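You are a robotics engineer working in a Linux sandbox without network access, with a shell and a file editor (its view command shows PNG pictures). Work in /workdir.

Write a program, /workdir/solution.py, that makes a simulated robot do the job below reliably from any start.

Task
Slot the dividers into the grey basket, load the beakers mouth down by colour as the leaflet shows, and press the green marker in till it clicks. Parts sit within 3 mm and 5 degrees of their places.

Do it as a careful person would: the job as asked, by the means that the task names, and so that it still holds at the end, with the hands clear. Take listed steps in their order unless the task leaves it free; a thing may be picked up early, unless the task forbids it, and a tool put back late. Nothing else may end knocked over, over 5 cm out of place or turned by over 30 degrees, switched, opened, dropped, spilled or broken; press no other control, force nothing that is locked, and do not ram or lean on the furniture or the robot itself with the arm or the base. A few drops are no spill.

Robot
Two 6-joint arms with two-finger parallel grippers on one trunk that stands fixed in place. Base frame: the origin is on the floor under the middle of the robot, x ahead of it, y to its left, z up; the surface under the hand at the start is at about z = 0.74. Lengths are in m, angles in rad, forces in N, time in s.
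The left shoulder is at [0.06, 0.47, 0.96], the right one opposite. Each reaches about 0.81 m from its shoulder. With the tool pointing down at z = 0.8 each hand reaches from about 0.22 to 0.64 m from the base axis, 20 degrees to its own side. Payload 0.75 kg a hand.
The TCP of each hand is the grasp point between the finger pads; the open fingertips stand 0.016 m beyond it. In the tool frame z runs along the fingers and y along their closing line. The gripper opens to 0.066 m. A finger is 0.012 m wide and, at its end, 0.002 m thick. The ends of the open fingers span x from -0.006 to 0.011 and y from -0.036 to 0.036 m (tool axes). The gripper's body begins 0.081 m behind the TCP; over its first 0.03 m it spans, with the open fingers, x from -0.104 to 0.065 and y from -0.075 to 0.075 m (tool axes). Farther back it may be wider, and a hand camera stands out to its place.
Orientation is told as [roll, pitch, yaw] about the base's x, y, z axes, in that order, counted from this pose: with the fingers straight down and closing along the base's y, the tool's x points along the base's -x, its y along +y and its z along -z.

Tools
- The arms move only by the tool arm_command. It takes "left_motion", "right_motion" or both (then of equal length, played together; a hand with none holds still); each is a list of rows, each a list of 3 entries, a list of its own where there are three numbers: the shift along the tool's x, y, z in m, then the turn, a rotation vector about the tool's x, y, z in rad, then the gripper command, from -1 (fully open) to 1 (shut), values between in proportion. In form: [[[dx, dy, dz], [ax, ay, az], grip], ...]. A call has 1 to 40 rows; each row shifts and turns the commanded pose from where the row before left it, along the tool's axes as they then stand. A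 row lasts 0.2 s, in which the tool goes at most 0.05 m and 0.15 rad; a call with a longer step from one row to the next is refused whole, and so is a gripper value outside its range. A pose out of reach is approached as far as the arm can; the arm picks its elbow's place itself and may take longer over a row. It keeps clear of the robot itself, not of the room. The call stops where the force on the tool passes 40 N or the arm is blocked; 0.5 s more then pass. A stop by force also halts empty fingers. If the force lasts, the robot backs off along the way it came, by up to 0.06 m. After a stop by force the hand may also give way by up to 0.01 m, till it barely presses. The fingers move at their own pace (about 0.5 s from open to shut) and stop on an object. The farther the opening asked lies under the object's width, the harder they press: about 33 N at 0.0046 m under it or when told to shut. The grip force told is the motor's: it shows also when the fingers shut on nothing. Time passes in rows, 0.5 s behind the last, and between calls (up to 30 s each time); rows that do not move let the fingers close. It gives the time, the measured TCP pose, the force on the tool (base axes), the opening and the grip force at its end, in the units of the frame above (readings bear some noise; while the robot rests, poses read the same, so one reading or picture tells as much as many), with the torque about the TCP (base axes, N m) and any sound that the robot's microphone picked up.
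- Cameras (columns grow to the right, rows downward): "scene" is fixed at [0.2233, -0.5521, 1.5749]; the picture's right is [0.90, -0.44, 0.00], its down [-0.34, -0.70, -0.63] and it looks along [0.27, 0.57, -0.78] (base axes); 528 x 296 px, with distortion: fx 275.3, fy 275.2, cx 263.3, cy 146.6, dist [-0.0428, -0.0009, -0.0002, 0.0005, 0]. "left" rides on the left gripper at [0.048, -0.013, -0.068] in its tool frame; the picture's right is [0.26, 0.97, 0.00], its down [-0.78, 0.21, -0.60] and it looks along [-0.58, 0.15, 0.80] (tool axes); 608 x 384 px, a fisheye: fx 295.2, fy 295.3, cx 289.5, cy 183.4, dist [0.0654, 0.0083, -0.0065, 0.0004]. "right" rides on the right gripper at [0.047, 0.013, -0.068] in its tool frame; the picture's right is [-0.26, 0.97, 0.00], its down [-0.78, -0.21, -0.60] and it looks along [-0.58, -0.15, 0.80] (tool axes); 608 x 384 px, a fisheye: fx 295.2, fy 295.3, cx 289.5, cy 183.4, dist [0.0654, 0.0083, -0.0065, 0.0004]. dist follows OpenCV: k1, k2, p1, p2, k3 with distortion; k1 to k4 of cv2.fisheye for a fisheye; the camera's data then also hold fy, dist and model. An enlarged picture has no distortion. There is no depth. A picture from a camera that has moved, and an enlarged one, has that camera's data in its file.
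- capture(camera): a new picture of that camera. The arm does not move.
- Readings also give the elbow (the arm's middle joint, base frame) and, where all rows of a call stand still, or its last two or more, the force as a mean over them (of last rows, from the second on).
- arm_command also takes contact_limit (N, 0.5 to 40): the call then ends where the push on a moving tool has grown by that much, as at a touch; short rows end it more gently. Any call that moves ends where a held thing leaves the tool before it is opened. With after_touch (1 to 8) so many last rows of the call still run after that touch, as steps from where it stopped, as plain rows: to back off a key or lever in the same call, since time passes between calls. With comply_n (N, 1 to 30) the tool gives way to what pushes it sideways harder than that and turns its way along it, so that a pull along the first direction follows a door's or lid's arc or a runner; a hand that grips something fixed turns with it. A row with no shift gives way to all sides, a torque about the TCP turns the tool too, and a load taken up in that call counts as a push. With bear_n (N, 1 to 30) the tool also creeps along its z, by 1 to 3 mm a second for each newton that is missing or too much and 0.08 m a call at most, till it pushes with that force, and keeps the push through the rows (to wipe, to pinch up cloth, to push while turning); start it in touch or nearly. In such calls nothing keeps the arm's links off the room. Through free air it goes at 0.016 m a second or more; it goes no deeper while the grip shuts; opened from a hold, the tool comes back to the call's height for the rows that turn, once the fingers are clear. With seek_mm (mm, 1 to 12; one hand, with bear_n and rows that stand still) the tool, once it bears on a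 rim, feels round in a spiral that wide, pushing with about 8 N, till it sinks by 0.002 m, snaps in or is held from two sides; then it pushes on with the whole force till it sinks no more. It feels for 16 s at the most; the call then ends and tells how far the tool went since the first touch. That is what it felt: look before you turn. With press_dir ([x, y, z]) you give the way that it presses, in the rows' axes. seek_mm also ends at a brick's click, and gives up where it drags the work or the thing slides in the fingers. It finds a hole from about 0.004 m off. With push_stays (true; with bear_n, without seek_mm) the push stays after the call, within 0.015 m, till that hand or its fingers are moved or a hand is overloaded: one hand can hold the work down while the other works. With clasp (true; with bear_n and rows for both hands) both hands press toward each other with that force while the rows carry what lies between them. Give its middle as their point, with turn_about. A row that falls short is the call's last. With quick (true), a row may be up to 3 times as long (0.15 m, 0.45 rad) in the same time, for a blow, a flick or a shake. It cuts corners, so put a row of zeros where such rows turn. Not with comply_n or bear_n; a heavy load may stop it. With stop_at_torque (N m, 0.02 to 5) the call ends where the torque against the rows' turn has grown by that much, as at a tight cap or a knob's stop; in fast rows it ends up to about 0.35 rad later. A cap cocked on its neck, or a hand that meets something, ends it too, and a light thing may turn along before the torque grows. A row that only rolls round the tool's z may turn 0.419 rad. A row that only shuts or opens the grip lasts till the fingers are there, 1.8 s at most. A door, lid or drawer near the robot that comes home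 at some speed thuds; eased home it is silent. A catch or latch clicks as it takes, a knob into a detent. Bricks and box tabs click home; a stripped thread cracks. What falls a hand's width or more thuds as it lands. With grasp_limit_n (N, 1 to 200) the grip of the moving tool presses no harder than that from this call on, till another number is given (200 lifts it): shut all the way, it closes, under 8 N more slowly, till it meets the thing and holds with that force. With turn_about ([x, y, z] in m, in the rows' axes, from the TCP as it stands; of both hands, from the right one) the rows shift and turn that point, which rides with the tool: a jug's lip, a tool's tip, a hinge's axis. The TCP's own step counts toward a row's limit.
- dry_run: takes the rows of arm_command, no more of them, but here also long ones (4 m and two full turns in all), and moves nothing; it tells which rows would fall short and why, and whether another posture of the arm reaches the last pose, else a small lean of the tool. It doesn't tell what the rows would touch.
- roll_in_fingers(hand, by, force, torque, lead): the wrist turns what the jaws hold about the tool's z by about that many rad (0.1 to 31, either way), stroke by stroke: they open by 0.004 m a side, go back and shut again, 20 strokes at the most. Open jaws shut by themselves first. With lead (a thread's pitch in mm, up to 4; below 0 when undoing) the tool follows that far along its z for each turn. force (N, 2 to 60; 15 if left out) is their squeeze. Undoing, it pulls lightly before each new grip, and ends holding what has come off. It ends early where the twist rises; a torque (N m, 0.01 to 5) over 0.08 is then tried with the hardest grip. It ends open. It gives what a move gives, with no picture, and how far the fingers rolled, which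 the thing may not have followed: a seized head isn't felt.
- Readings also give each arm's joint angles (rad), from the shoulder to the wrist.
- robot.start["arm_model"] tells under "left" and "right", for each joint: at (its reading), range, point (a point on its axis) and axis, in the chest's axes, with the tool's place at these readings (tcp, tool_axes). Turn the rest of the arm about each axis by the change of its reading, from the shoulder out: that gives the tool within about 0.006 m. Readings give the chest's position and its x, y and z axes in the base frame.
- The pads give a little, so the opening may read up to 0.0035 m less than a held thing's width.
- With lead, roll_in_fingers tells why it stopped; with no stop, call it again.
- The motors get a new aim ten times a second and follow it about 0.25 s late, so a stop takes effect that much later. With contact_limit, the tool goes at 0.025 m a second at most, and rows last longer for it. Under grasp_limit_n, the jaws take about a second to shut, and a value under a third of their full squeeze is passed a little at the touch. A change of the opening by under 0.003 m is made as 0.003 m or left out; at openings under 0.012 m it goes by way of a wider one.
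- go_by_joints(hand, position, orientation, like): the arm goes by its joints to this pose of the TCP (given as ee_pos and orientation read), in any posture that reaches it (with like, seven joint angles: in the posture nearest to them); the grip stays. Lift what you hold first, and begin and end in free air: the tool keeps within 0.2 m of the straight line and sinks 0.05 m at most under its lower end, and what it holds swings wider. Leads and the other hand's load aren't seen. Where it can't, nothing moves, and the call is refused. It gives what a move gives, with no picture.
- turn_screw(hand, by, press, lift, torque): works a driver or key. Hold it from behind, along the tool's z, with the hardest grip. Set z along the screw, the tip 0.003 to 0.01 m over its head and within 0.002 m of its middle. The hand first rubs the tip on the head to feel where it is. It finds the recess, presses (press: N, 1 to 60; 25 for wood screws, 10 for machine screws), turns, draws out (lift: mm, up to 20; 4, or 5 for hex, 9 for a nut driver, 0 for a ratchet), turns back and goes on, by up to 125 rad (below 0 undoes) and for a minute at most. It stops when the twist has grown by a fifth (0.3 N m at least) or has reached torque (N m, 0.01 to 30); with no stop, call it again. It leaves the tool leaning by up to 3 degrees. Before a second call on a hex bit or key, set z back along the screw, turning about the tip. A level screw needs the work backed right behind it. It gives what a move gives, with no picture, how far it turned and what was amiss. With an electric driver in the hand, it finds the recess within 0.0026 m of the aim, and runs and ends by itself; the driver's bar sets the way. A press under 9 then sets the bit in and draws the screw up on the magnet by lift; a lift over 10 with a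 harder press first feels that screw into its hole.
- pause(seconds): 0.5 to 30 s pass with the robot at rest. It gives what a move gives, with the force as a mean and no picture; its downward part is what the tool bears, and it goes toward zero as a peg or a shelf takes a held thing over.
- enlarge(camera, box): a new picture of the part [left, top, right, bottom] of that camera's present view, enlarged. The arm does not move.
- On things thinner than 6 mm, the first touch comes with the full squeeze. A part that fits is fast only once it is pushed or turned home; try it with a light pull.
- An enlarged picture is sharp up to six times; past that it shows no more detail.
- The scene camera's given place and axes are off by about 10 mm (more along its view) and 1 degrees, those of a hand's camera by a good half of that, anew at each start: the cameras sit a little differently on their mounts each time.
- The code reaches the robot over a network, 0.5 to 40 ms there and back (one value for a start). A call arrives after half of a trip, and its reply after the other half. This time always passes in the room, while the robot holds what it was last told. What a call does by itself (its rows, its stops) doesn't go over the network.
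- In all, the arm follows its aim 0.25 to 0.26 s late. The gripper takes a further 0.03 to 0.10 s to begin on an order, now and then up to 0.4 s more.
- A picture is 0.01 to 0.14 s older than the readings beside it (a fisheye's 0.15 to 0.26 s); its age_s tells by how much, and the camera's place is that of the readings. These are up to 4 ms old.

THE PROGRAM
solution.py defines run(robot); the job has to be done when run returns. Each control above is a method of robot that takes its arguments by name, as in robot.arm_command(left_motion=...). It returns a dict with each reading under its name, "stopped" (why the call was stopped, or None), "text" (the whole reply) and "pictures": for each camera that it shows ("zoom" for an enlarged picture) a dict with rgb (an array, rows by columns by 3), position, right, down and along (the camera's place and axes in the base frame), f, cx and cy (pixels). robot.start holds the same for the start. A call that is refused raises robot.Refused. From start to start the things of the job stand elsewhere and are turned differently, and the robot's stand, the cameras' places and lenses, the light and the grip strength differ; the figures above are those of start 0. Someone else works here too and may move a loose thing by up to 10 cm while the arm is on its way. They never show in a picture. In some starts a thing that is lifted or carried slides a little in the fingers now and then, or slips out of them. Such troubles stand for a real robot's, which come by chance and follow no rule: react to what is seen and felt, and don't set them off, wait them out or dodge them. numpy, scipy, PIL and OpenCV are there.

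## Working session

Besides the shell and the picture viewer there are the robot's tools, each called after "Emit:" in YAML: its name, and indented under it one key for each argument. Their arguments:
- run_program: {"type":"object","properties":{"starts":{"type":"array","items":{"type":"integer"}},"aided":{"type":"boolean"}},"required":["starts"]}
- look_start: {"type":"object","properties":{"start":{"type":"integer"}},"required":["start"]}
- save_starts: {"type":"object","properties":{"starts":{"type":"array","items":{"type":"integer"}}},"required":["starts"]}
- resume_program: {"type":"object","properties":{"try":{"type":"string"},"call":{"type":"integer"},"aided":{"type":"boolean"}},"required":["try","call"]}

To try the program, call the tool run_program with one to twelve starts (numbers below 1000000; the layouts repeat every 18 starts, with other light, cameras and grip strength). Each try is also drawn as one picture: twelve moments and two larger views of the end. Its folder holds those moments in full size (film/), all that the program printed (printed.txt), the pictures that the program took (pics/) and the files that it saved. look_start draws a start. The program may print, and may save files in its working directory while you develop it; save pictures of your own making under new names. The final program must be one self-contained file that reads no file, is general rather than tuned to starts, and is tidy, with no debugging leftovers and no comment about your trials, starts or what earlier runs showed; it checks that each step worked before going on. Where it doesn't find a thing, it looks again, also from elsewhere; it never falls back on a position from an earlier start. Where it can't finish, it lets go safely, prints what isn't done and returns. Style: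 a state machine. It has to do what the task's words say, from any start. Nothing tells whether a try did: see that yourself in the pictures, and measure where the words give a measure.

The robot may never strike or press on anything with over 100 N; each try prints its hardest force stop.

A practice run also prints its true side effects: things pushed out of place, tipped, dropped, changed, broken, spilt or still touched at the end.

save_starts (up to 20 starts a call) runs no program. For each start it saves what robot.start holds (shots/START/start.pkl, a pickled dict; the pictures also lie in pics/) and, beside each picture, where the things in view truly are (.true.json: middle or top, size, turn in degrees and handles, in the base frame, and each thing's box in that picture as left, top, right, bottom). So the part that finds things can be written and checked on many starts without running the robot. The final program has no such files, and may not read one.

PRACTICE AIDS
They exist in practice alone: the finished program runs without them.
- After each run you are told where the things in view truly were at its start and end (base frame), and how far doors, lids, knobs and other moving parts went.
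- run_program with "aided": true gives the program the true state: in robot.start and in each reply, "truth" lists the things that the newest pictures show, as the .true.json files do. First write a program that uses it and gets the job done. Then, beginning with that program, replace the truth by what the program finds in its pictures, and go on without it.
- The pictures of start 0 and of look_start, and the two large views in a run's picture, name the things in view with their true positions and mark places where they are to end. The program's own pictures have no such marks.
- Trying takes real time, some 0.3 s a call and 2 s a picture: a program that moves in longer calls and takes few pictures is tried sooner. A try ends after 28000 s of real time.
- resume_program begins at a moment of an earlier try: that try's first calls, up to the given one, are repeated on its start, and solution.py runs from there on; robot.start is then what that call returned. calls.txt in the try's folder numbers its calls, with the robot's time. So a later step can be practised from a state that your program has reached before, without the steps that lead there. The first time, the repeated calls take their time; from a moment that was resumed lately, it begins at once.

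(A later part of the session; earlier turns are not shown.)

View /tmp/b.png

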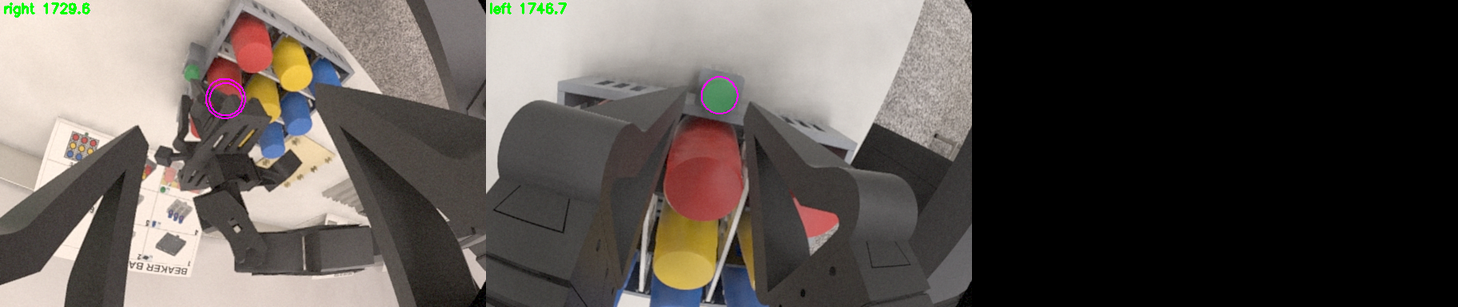

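```bash
cd /workdir && wc -l src/*.py && cat src/p1*.py src/p2*.py
```

```text
   150 src/p1_geometry.py
   379 src/p2_vision.py
   466 src/p3_parts.py
   422 src/p4_arm.py
   290 src/p5_plan.py
   403 src/p6_scene.py
   461 src/p7_job.py
  2571 total
"""Slots four dividers into the basket, loads nine beakers by colour and presses the marker home.

The joint readings are only roughly right, so every grasp and every insertion is aimed with the
camera of the hand that does it: models of the parts are fitted to the edges in its pictures.
"""
import collections
import enum
import functools
import itertools

import cv2
import numpy as np
from scipy.spatial.transform import Rotation

# ----------------------------------------------------------------------------------------------
# Dimensions (m)
# ----------------------------------------------------------------------------------------------

TABLE = 0.74

# Basket frame: origin on the table under the middle of the floor, the marker's boss towards -y.
BASKET_HALF = np.array([0.1175, 0.110])
WALL = 0.007
RIM = 0.052
FLOOR = 0.006
GRID_PITCH = np.array([0.015, 0.014])
GRID_HOLE = np.array([0.0098, 0.0089])
CELL_PITCH = np.array([0.075, 0.070])
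BOSS = np.array([[-0.015, -0.136, 0.0], [0.015, -0.110, RIM]])
SOCKET = np.array([0.0, -0.123, RIM])
SOCKET_RADIUS = 0.00475

# Divider frame: origin in the middle of the lower edge, x along it, z up.
DIVIDER_LENGTH = {'black': 0.219, 'white': 0.204}
DIVIDER_PITCH = {'black': 0.075, 'white': 0.070}
DIVIDER_HEIGHT = 0.044
DIVIDER_THICKNESS = 0.004
STAND_HALF = np.array([0.085, 0.100])
STAND_PITCH = 0.052
STAND_FLOOR = 0.006

# Beaker and marker frames: origin in the middle of the mouth or of the cap's underside, z up.
BEAKER_PROFILE = ((0.02845, 0.0), (0.0256, 0.056), (0.0238, 0.072), (0.02265, 0.0865), (0.0216, 0.088))
CAP_PROFILE = ((0.011, 0.0), (0.011, 0.013), (0.009, 0.015))
PIN_LENGTH = 0.010
MARKER_STROKE = 0.006
BLOCK_HEIGHT = 0.014

# In the tool's frame: the point between the pads at which things are held, and the end of the shut fingers.
PINCH = np.array([0.0015, 0.0, 0.011])
FINGERTIP = np.array([0.002, 0.0, 0.0155])

UP = np.array([0.0, 0.0, 1.0])
TOOL_DOWN = np.diag([-1.0, 1.0, -1.0])
HALF_TURN = np.diag([-1.0, -1.0, 1.0, 1.0])


# ----------------------------------------------------------------------------------------------
# Rigid transforms
# ----------------------------------------------------------------------------------------------

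def pose(rotation=None, position=(0, 0, 0)):
    T = np.eye(4)
    if rotation is not None:
        T[:3, :3] = rotation
    T[:3, 3] = position
    return T


def shift(*vector):
    return pose(None, np.ravel(vector))


def inverse(T):
    return pose(T[:3, :3].T, -T[:3, :3].T @ T[:3, 3])


def rot(vector):
    return Rotation.from_rotvec(np.array(vector, float)).as_matrix()


def rotvec(R):
    return Rotation.from_matrix(R[:3, :3]).as_rotvec()


def small_pose(x):
    """The pose of a 6-vector: shift, then rotation vector."""
    return pose(rot(x[3:6]), x[:3])


def pose_vector(T):
    return np.r_[T[:3, 3], rotvec(T)]


def flat_pose(x, y, yaw, z=TABLE):
    return pose(rot([0, 0, yaw]), [x, y, z])


def yaw_of(T):
    return np.arctan2(T[1, 0], T[0, 0])


def lean_of(T):
    return np.arccos(np.clip(T[2, 2], -1, 1))


def apply(T, points):
    return np.asarray(points) @ T[:3, :3].T + T[:3, 3]


def unit(v):
    return v / (np.linalg.norm(v, axis=-1, keepdims=True) + 1e-12)


def wrap(angle, period=2 * np.pi):
    return (angle + period / 2) % period - period / 2


def heading(angle):
    return np.stack([np.cos(angle), np.sin(angle), np.zeros_like(angle, float)], -1)


def turn(angle):
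    return pose(rot(angle * UP))


def levelled(T, z=TABLE):
    return flat_pose(T[0, 3], T[1, 3], yaw_of(T), z)


def about(pivot, T):
    """The motion T, taken about a pivot instead of the origin."""
    return shift(pivot) @ T @ shift(-np.asarray(pivot))


def between(a, b, share):
    """The pose at a share of the straight way from a to b."""
    return pose(rot(rotvec(b @ inverse(a)) * share) @ a[:3, :3], a[:3, 3] + share * (b[:3, 3] - a[:3, 3]))


def tool_pose(point, yaw, tilt):
    """The pinch at a point, the fingers swung by tilt from straight down towards yaw and closing across that."""
    R = rot([0, 0, yaw]) @ rot([0, -tilt, 0]) @ TOOL_DOWN
    return pose(R, point - R @ PINCH)


def box_corners(box):
    return np.array(list(itertools.product(*np.transpose(box))))


# ----------------------------------------------------------------------------------------------
# Pictures and edge models
# ----------------------------------------------------------------------------------------------

def lookup(image, uv):
    """Interpolated values of an image at any array of pixel positions."""
    flat = np.float32(uv).reshape(-1, 2)
    count = len(flat)
    grid = np.zeros((-(-count // 1024) * 1024 + 1024, 2), np.float32)
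    grid[:count] = flat
    values = cv2.remap(image, grid.reshape(-1, 1024, 2), None, cv2.INTER_LINEAR, borderMode=cv2.BORDER_REPLICATE)
    return values.reshape((-1,) + image.shape[2:])[:count].reshape(uv.shape[:-1] + image.shape[2:])


class View:
    """A picture, its lens, the camera's pose and a mask of the pixels that are not to be used."""

    def __init__(self, picture):
        self.rgb = picture['rgb']
        self.size = np.array(self.rgb.shape[1::-1])
        self.focal = np.array([picture['f'], picture.get('fy', picture['f'])])
        self.centre = np.array([picture['cx'], picture['cy']])
        self.lens = picture.get('model')
        self.dist = picture.get('dist')
        axes = np.transpose([picture['right'], picture['down'], picture['along']])
        self.pose = pose(Rotation.from_matrix(axes).as_matrix(), picture['position'])
        self.log_rgb = np.log(cv2.GaussianBlur(np.float32(self.rgb), (0, 0), 0.7) + 8)
        self.grey = np.log(cv2.GaussianBlur(np.float32(self.rgb).mean(2), (0, 0), 0.7) + 15)
        self.blocked, self.height_doubt = np.zeros(self.rgb.shape[:2], np.uint8), 0.0025

    def colours(self):
        return Colours(self)

    def _stretch(self, t):
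        k, t2 = self.dist, t * t
        if self.lens == 'fisheye':
            return 1 + t2 * (k[0] + t2 * (k[1] + t2 * (k[2] + t2 * k[3])))
        return 1 + np.minimum(t2, 2) * (k[0] + np.minimum(t2, 2) * k[1]) if self.lens else 1

    def project(self, points):
        """Pixels of points given in the camera's frame."""
        r = np.hypot(points[..., 0], points[..., 1]) + 1e-12
        if self.lens == 'fisheye':
            t = np.minimum(np.arctan2(r, points[..., 2]), 1.8)
        else:
            t = r / np.maximum(points[..., 2], 1e-4)
        return points[..., :2] * (t * self._stretch(t) / r)[..., None] * self.focal + self.centre

    def rays(self, uv):
        """Unit directions of pixels, in the camera's frame."""
        xy = (np.asarray(uv, float) - self.centre) / self.focal
        r = np.linalg.norm(xy, axis=-1, keepdims=True) + 1e-12
        t = r
        for _ in range(8):
            t = r / self._stretch(t)
        angle = t if self.lens == 'fisheye' else np.arctan(t)
        return np.concatenate([xy / r * np.sin(angle), np.cos(angle)], -1)

    def pixels_of(self, points):
        """Pixels of points given in the base frame."""
        return self.project(apply(inverse(self.pose), points))

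    def ground(self, uv, z):
        """Where pixels meet the level plane at height z, in the base frame."""
        rays = self.rays(uv) @ self.pose[:3, :3].T
        return self.pose[:3, 3] + rays * ((z - self.pose[2, 3]) / np.minimum(rays[..., 2:], -1e-3))

    def overlooks(self, point, steepness=0.4):
        """Whether a point is near enough, and seen steeply enough, for the view to be trusted about it."""
        way = self.pose[:3, 3] - point
        return np.linalg.norm(way) < min(0.55, way[2] / steepness)

    def inside(self, uv, margin=4):
        return np.all((uv >= margin) & (uv < self.size - 1 - margin), -1)

    def usable(self, uv):
        return self.inside(uv) & (lookup(self.blocked, uv) == 0)

    def outline(self, points):
        """Mask of the convex hull of points given in the camera's frame."""
        i, j = np.triu_indices(len(points), 1)
        steps = np.linspace(0, 1, 9)[:, None, None]
        dense = (points[i] + steps * (points[j] - points[i])).reshape(-1, 3)
        dense = dense[dense[:, 2] > 0.003]
        mask = np.zeros_like(self.blocked)
        if len(dense) > 2:
            cv2.fillConvexPoly(mask, cv2.convexHull(np.int32(np.clip(self.project(dense), -4000, 4000))), 255)
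        return mask

    def block(self, mask, margin=4):
        disc = cv2.getStructuringElement(cv2.MORPH_ELLIPSE, (2 * margin + 1,) * 2)
        self.blocked |= cv2.dilate(np.uint8(mask > 0) * 255, disc)


class Edges:
    """Sample points on the edges of a part, in its own frame.

    Each has a direction, the normal of the face that must look at the camera (or zeros), the way to
    its brighter side (or zeros) and a weight for telling the right match from a wrong one.
    """

    def __init__(self, rows=None):
        self.rows = np.zeros((0, 13)) if rows is None else rows

    point = property(lambda self: self.rows[:, 0:3])
    along = property(lambda self: self.rows[:, 3:6])
    face = property(lambda self: self.rows[:, 6:9])
    bright = property(lambda self: self.rows[:, 9:12])
    weight = property(lambda self: self.rows[:, 12])

    def __len__(self):
        return len(self.rows)

    def __getitem__(self, index):
        return Edges(self.rows[index])

    def __add__(self, other):
        return Edges(np.vstack([self.rows, other.rows]))

    def moved(self, T):
        turned = [v @ T[:3, :3].T for v in (self.along, self.face, self.bright)]
        return Edges(np.column_stack([apply(T, self.point), *turned, self.weight]))

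    def line(self, a, b, step, face=(0, 0, 0), bright=(0, 0, 0), weight=1.0):
        a, b = np.array(a, float), np.array(b, float)
        count = max(1, round(np.linalg.norm(b - a) / step))
        points = a + (np.arange(count)[:, None] + 0.5) / count * (b - a)
        rest = np.tile(np.r_[unit(b - a), face, bright, weight], (count, 1))
        self.rows = np.vstack([self.rows, np.hstack([points, rest])])

    def add(self, points, along, bright=(0, 0, 0), weight=1.0):
        rows = np.zeros((len(points), 13))
        rows[:, 0:3], rows[:, 3:6], rows[:, 9:12], rows[:, 12] = points, along, bright, weight
        self.rows = np.vstack([self.rows, rows])

    def rectangle(self, centre, u, v, step, face, outside=0, weight=1.0):
        """Sides of centre +-u +-v; outside is 1 if the outside is the brighter, -1 if the darker."""
        centre, u, v = (np.array(x, float) for x in (centre, u, v))
        for out, side in ((u, v), (-u, v), (v, u), (-v, u)):
            self.line(centre + out - side, centre + out + side, step, face, outside * unit(out), weight)

    def arc(self, radius, z, angles, outside=0, weight=1.0):
        out = heading(angles)
        self.add(radius * out + z * UP, heading(angles + np.pi / 2), outside * out, weight)


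def edge_frames(view, edges, T):
    """Pixels of the edges, their normals towards the brighter side, and which have such a side."""
    placed = edges.moved(T)
    uv = view.project(placed.point)
    tangent = unit(view.project(placed.point + 1e-4 * placed.along) - uv)
    normal = tangent[:, ::-1] * [-1, 1]
    side = ((view.project(placed.point + 1e-4 * placed.bright) - uv) * normal).sum(1)
    return uv, normal * np.where(side < 0, -1, 1)[:, None], edges.bright.any(1)


def find_steps(image, uv, normal, signed, span, enough):
    """Offset and strength of the nearest good step in the image along each normal."""
    offsets = np.arange(-span - 1.5, span + 1.6, 0.5)
    line = uv[:, None] + normal[:, None] * offsets[:, None]
    tangent = (normal[:, ::-1] * [-1, 1])[:, None]
    profile = sum(lookup(image, line + k * tangent) for k in (-1.3, 0, 1.3)) / 3
    slope, offsets = profile[:, 3:] - profile[:, :-3], offsets[1:-2] + 0.25
    slope = np.where(signed[:, None], slope, np.abs(slope))
    peak = (slope[:, 1:-1] >= slope[:, :-2]) & (slope[:, 1:-1] > slope[:, 2:])
    merit = peak * np.clip(slope[:, 1:-1], 0, enough) * np.exp(-0.5 * (offsets[1:-1] / span) ** 2)
    rows, best = np.arange(len(uv)), merit.argmax(1) + 1
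    before, top, after = (slope[rows, best + k] for k in (-1, 0, 1))
    fine = 0.25 * (before - after) / np.minimum(before - 2 * top + after, -1e-9)
    return offsets[best] + np.clip(fine, -0.5, 0.5), np.where(merit.max(1) > 0, top, 0)


def pose_jacobian(view, points, normal, T):
    """Change of the points' pixels along their normals with a small motion in the part's frame."""
    uv = view.project(apply(T, points))
    slope = np.stack([((view.project(apply(T, points + 1e-5 * e)) - uv) * normal).sum(1) for e in np.eye(3)], 1) / 1e-5
    return np.hstack([slope, np.cross(points, slope)])


class Fit:
    """A part's pose in the camera's frame, how sure it is, and the share of edges that matched."""

    def __init__(self, T, information=np.zeros((6, 6)), match=0.0, count=0):
        self.T, self.information, self.match, self.count = T, information, match, count


def best_fit(fits):
    return max(fits, key=lambda fit: fit.match, default=Fit(np.eye(4)))


def sureness(*sigma):
    """The information matrix of a pose with these doubts along and about its axes."""
    return np.diag(np.array(sigma, float) ** -2)


def fit_edges(view, shape, T, sigma, spans, image=None, faint=0.025, enough=0.2):
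    """Refines the pose T of a part in the camera's frame; sigma tells how far T may be off.

    shape(T) gives the edges that are to be seen at a pose.
    """
    image = view.grey if image is None else image
    start, prior = T, sureness(*sigma) if np.ndim(sigma) == 1 else sigma
    information, match, count = np.zeros((6, 6)), 0.0, 0
    for span in spans:
        edges = shape(T)
        if len(edges) < 8:
            return Fit(T)
        uv, normal, signed = edge_frames(view, edges, T)
        offset, strength = find_steps(image, uv, normal, signed, span, enough)
        target, found = uv + normal * offset[:, None], strength > faint
        for _ in range(4):
            error = ((target - view.project(apply(T, edges.point))) * normal).sum(1)
            weight = found / (1 + (error / (0.3 * span)) ** 2) ** 2 / max(0.6, 0.4 * span) ** 2
            J = pose_jacobian(view, edges.point, normal, T)
            information = J.T @ (J * weight[:, None])
            pull = J.T @ (weight * error) - prior @ pose_vector(inverse(start) @ T)
            T = T @ small_pose(np.linalg.solve(information + prior, pull))
        good = found & (np.abs(error) < 0.8 * view.focal[0] / 300)
        match, count = good @ edges.weight / edges.weight.sum(), int(good.sum())
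    return Fit(T, information, match, count)


def search_edges(view, edges, T, moves, blur, image=None, enough=0.15):
    """Scores poses T @ move by the contrast that they put under the edges."""
    image = cv2.GaussianBlur(view.grey if image is None else image, (0, 0), blur)
    slopes = np.dstack([cv2.Sobel(image, cv2.CV_32F, *d) for d in ((1, 0), (0, 1))]) * blur * 0.31
    slopes[view.blocked > 0] = 0
    slopes[[0, -1]] = slopes[:, [0, -1]] = 0
    _, normal, signed = edge_frames(view, edges, T)
    scores = []
    for chunk in np.array_split(T @ moves, 1 + len(moves) * len(edges) // 200000):
        points = np.einsum('kij,nj->kni', chunk[:, :3, :3], edges.point) + chunk[:, None, :3, 3]
        slope = lookup(slopes, view.project(points))
        across = (slope * normal).sum(-1)
        sideways = np.abs((slope * normal[:, ::-1] * [-1, 1]).sum(-1))
        merit = np.clip(np.where(signed, across, np.abs(across)) - sideways, -enough, enough)
        scores.append(merit @ edges.weight / edges.weight.sum() / enough)
    return np.concatenate(scores)


def level_moves(reach, step, swing=0.0, swing_step=1.0):
    """A lattice of shifts and turns in a part's level plane."""
    ticks = np.arange(-round(reach / step), round(reach / step) + 1) * step
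    turns = np.arange(-round(swing / swing_step), round(swing / swing_step) + 1) * swing_step
    x, y, yaw = (m.ravel() for m in np.meshgrid(ticks, ticks, turns))
    moves = np.tile(np.eye(4), (len(x), 1, 1))
    moves[:, :3, :3] = rot(np.outer(yaw, UP))
    moves[:, 0, 3], moves[:, 1, 3] = x, y
    return moves


def best_apart(moves, scores, count, distance):
    """The best moves that lie at least some way from each other."""
    chosen, scores = [], scores.copy()
    for _ in range(count):
        best = scores.argmax()
        if scores[best] == -np.inf:
            break
        chosen.append(moves[best])
        scores[np.linalg.norm(moves[:, :3, 3] - moves[best, :3, 3], axis=1) < distance] = -np.inf
    return chosen


class Plan:
    """A view laid out on a level plane of the base frame: rows along x, columns along y."""

    def __init__(self, view, z, low=(0.10, -0.70), high=(0.95, 0.85), step=0.004):
        self.low, self.step = np.array(low), step
        x, y = np.meshgrid(*(np.arange(a, b, step) for a, b in zip(low, high)), indexing='ij')
        points = apply(inverse(view.pose), np.dstack([x, y, np.full_like(x, z)]))
        self.uv = view.project(points)
        self.seen = view.usable(self.uv) & (points[..., 2] > 0.02)

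    def of(self, image):
        return lookup(image, self.uv) * self.seen

    def match(self, image, template, half, yaws, count, apart, least):
        """Best (x, y, yaw) for a pattern template(x, y) of the given half size."""
        ticks = np.arange(-round(half / self.step), round(half / self.step) + 1) * self.step
        x, y = np.meshgrid(ticks, ticks, indexing='ij')
        scores = []
        for yaw in yaws:
            kernel = np.float32(template(x * np.cos(yaw) + y * np.sin(yaw), y * np.cos(yaw) - x * np.sin(yaw)))
            kernel /= kernel[kernel > 0].sum()
            scores.append(cv2.filter2D(np.float32(image), -1, kernel, borderType=cv2.BORDER_CONSTANT))
        best, which = np.max(scores, 0), np.argmax(scores, 0)
        cells = [tuple(np.int32((spot - self.low) / self.step + 0.5)) for spot in self.peaks(best, count, apart, least)]
        return [(*(self.low + np.array(cell) * self.step), yaws[which[cell]]) for cell in cells]

    def peaks(self, score, count, apart, least):
        """The (x, y) of the highest scores that lie some way apart."""
        score, found = np.float32(score).copy(), []
        while len(found) < count and score.max() > least:
            i, j = np.unravel_index(score.argmax(), score.shape)
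            found.append(self.low + np.array([i, j]) * self.step)
            cv2.circle(score, (int(j), int(i)), round(apart / self.step), -1e9, -1)
        return found


class Colours:
    """A view's colours, taken against the table's so that light and colour cast drop out."""

    def __init__(self, view):
        rgb = view.log_rgb
        level = rgb.mean(2)
        plain = (np.ptp(rgb, axis=2) < 0.4) & (view.blocked == 0)
        plain &= level >= np.percentile(level[plain], 75) if plain.any() else True
        table = np.median(rgb[plain], 0) if plain.any() else np.full(3, 5.2)
        self.level = level - table.mean()
        red, green, blue = np.moveaxis(rgb - table, 2, 0)
        self.strength = {'red': red - np.maximum(green, blue) - np.abs(green - blue),
                         'yellow': np.minimum(red, green + 0.2) - blue,
                         'blue': blue - red,
                         'green': green - np.maximum(red, blue)}
        self.vivid = np.ptp(rgb - table, axis=2)
        self.cold = blue - red
        light = cv2.GaussianBlur(np.float32(view.rgb / (np.exp(table) - 8)) ** 1.5, (0, 0), 0.7)
        red, green, blue = np.moveaxis(light, 2, 0)
        self.excess = {'red': red - green, 'yellow': green - blue, 'blue': blue - red, 'green': green - red}

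    def mask(self, colour):
        """The pixels that have a colour, also where glare makes it pale."""
        strength = self.strength[colour] / {'red': 0.35, 'yellow': 0.8, 'blue': 0.55, 'green': 0.22}[colour]
        return (strength > 1) | ((strength > 0.3) & (self.excess[colour] > 0.36))


def brink_lengths(view, lines):
    """For some lines on the table, the length along which a view shows table behind and darker ground before them."""
    y = np.arange(-0.3, 0.45, 0.01)
    sides = [np.column_stack([np.full_like(y, x), y, 0 * y]) for x in (0.005, -0.005, -0.02)]
    uv = view.pixels_of(np.einsum('kij,snj->skni', lines[:, :3, :3], np.array(sides)) + lines[:, None, :3, 3])
    behind, *before = lookup(view.colours.level, uv)
    return 0.01 * (view.usable(uv).all(0) & (behind > -0.3) & (np.max(before, 0) < behind - 0.18)).sum(1)


# ----------------------------------------------------------------------------------------------
# The fingers, as the hand's own camera sees them
# ----------------------------------------------------------------------------------------------

# One finger in the tool's frame, y counted outwards from the tip's inner face.
FINGER_LINES = (((0.01399, 0.01397, -0.01246), (0.00842, 0.00239, 0.01453)),
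                ((0.00485, 0.0001, 0.01544), (-0.00355, 0.0001, 0.01462)),
                ((-0.00179, 0.00021, 0.01349), (-0.02196, 0.00583, -0.04258)))
FINGER_HULLS = (((0.007, 0, 0.016), (0.007, 0.0025, 0.016), (-0.003, 0, 0.016), (0.015, 0.016, -0.016),
                 (0.016, 0.003, -0.016), (-0.026, 0.007, -0.05), (-0.026, 0.03, -0.05), (0.018, 0.03, -0.05)),
                tuple((x, y, z) for x, z in ((0.015, -0.016), (0.024, -0.028), (0.027, -0.037), (0.022, -0.05),
                                             (0.02, -0.075), (-0.026, -0.075), (-0.026, -0.05))
                      for y in (0.005, 0.016 if z > -0.02 else 0.03)))


def finger_points(points, side, gap):
    return (np.array(points) + [0, gap / 2, 0]) * [1, side, 1]


def block_fingers(view, mount, gap):
    for side in (-1, 1):
        for hull in FINGER_HULLS:
            view.block(view.outline(apply(inverse(mount), finger_points(hull, side, gap))), 5)


def finger_edges(gap):
    edges = Edges()
    for side in (-1, 1):
        for line, step, out in zip(FINGER_LINES, (0.002, 0.0011, 0.0024), ((0, side, 1), UP, (-1, -side, 0))):
            a, b = finger_points(line, side, gap)
            edges.line(a + 0.08 * (b - a), b - 0.08 * (b - a), step, bright=out)
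    return edges


def fit_mount(view, nominal, gap):
    """The tool's pose in the camera's frame, from the outline of the open fingers."""
    edges, T = finger_edges(gap), inverse(nominal)
    ticks = np.arange(-12, 13) * 0.001
    moves = np.array([shift(nominal[:3, :3] @ [x, y, 1.8 * z]) for x, y, z in itertools.product(ticks, repeat=3)])
    T = T @ moves[search_edges(view, edges, T, moves, 1.8, enough=0.6).argmax()]
    return fit_edges(view, lambda T: edges, T, [0.004] * 3 + [0.008] * 3, (4, 2.5, 1.5, 1.5), faint=0.1, enough=0.6)
```

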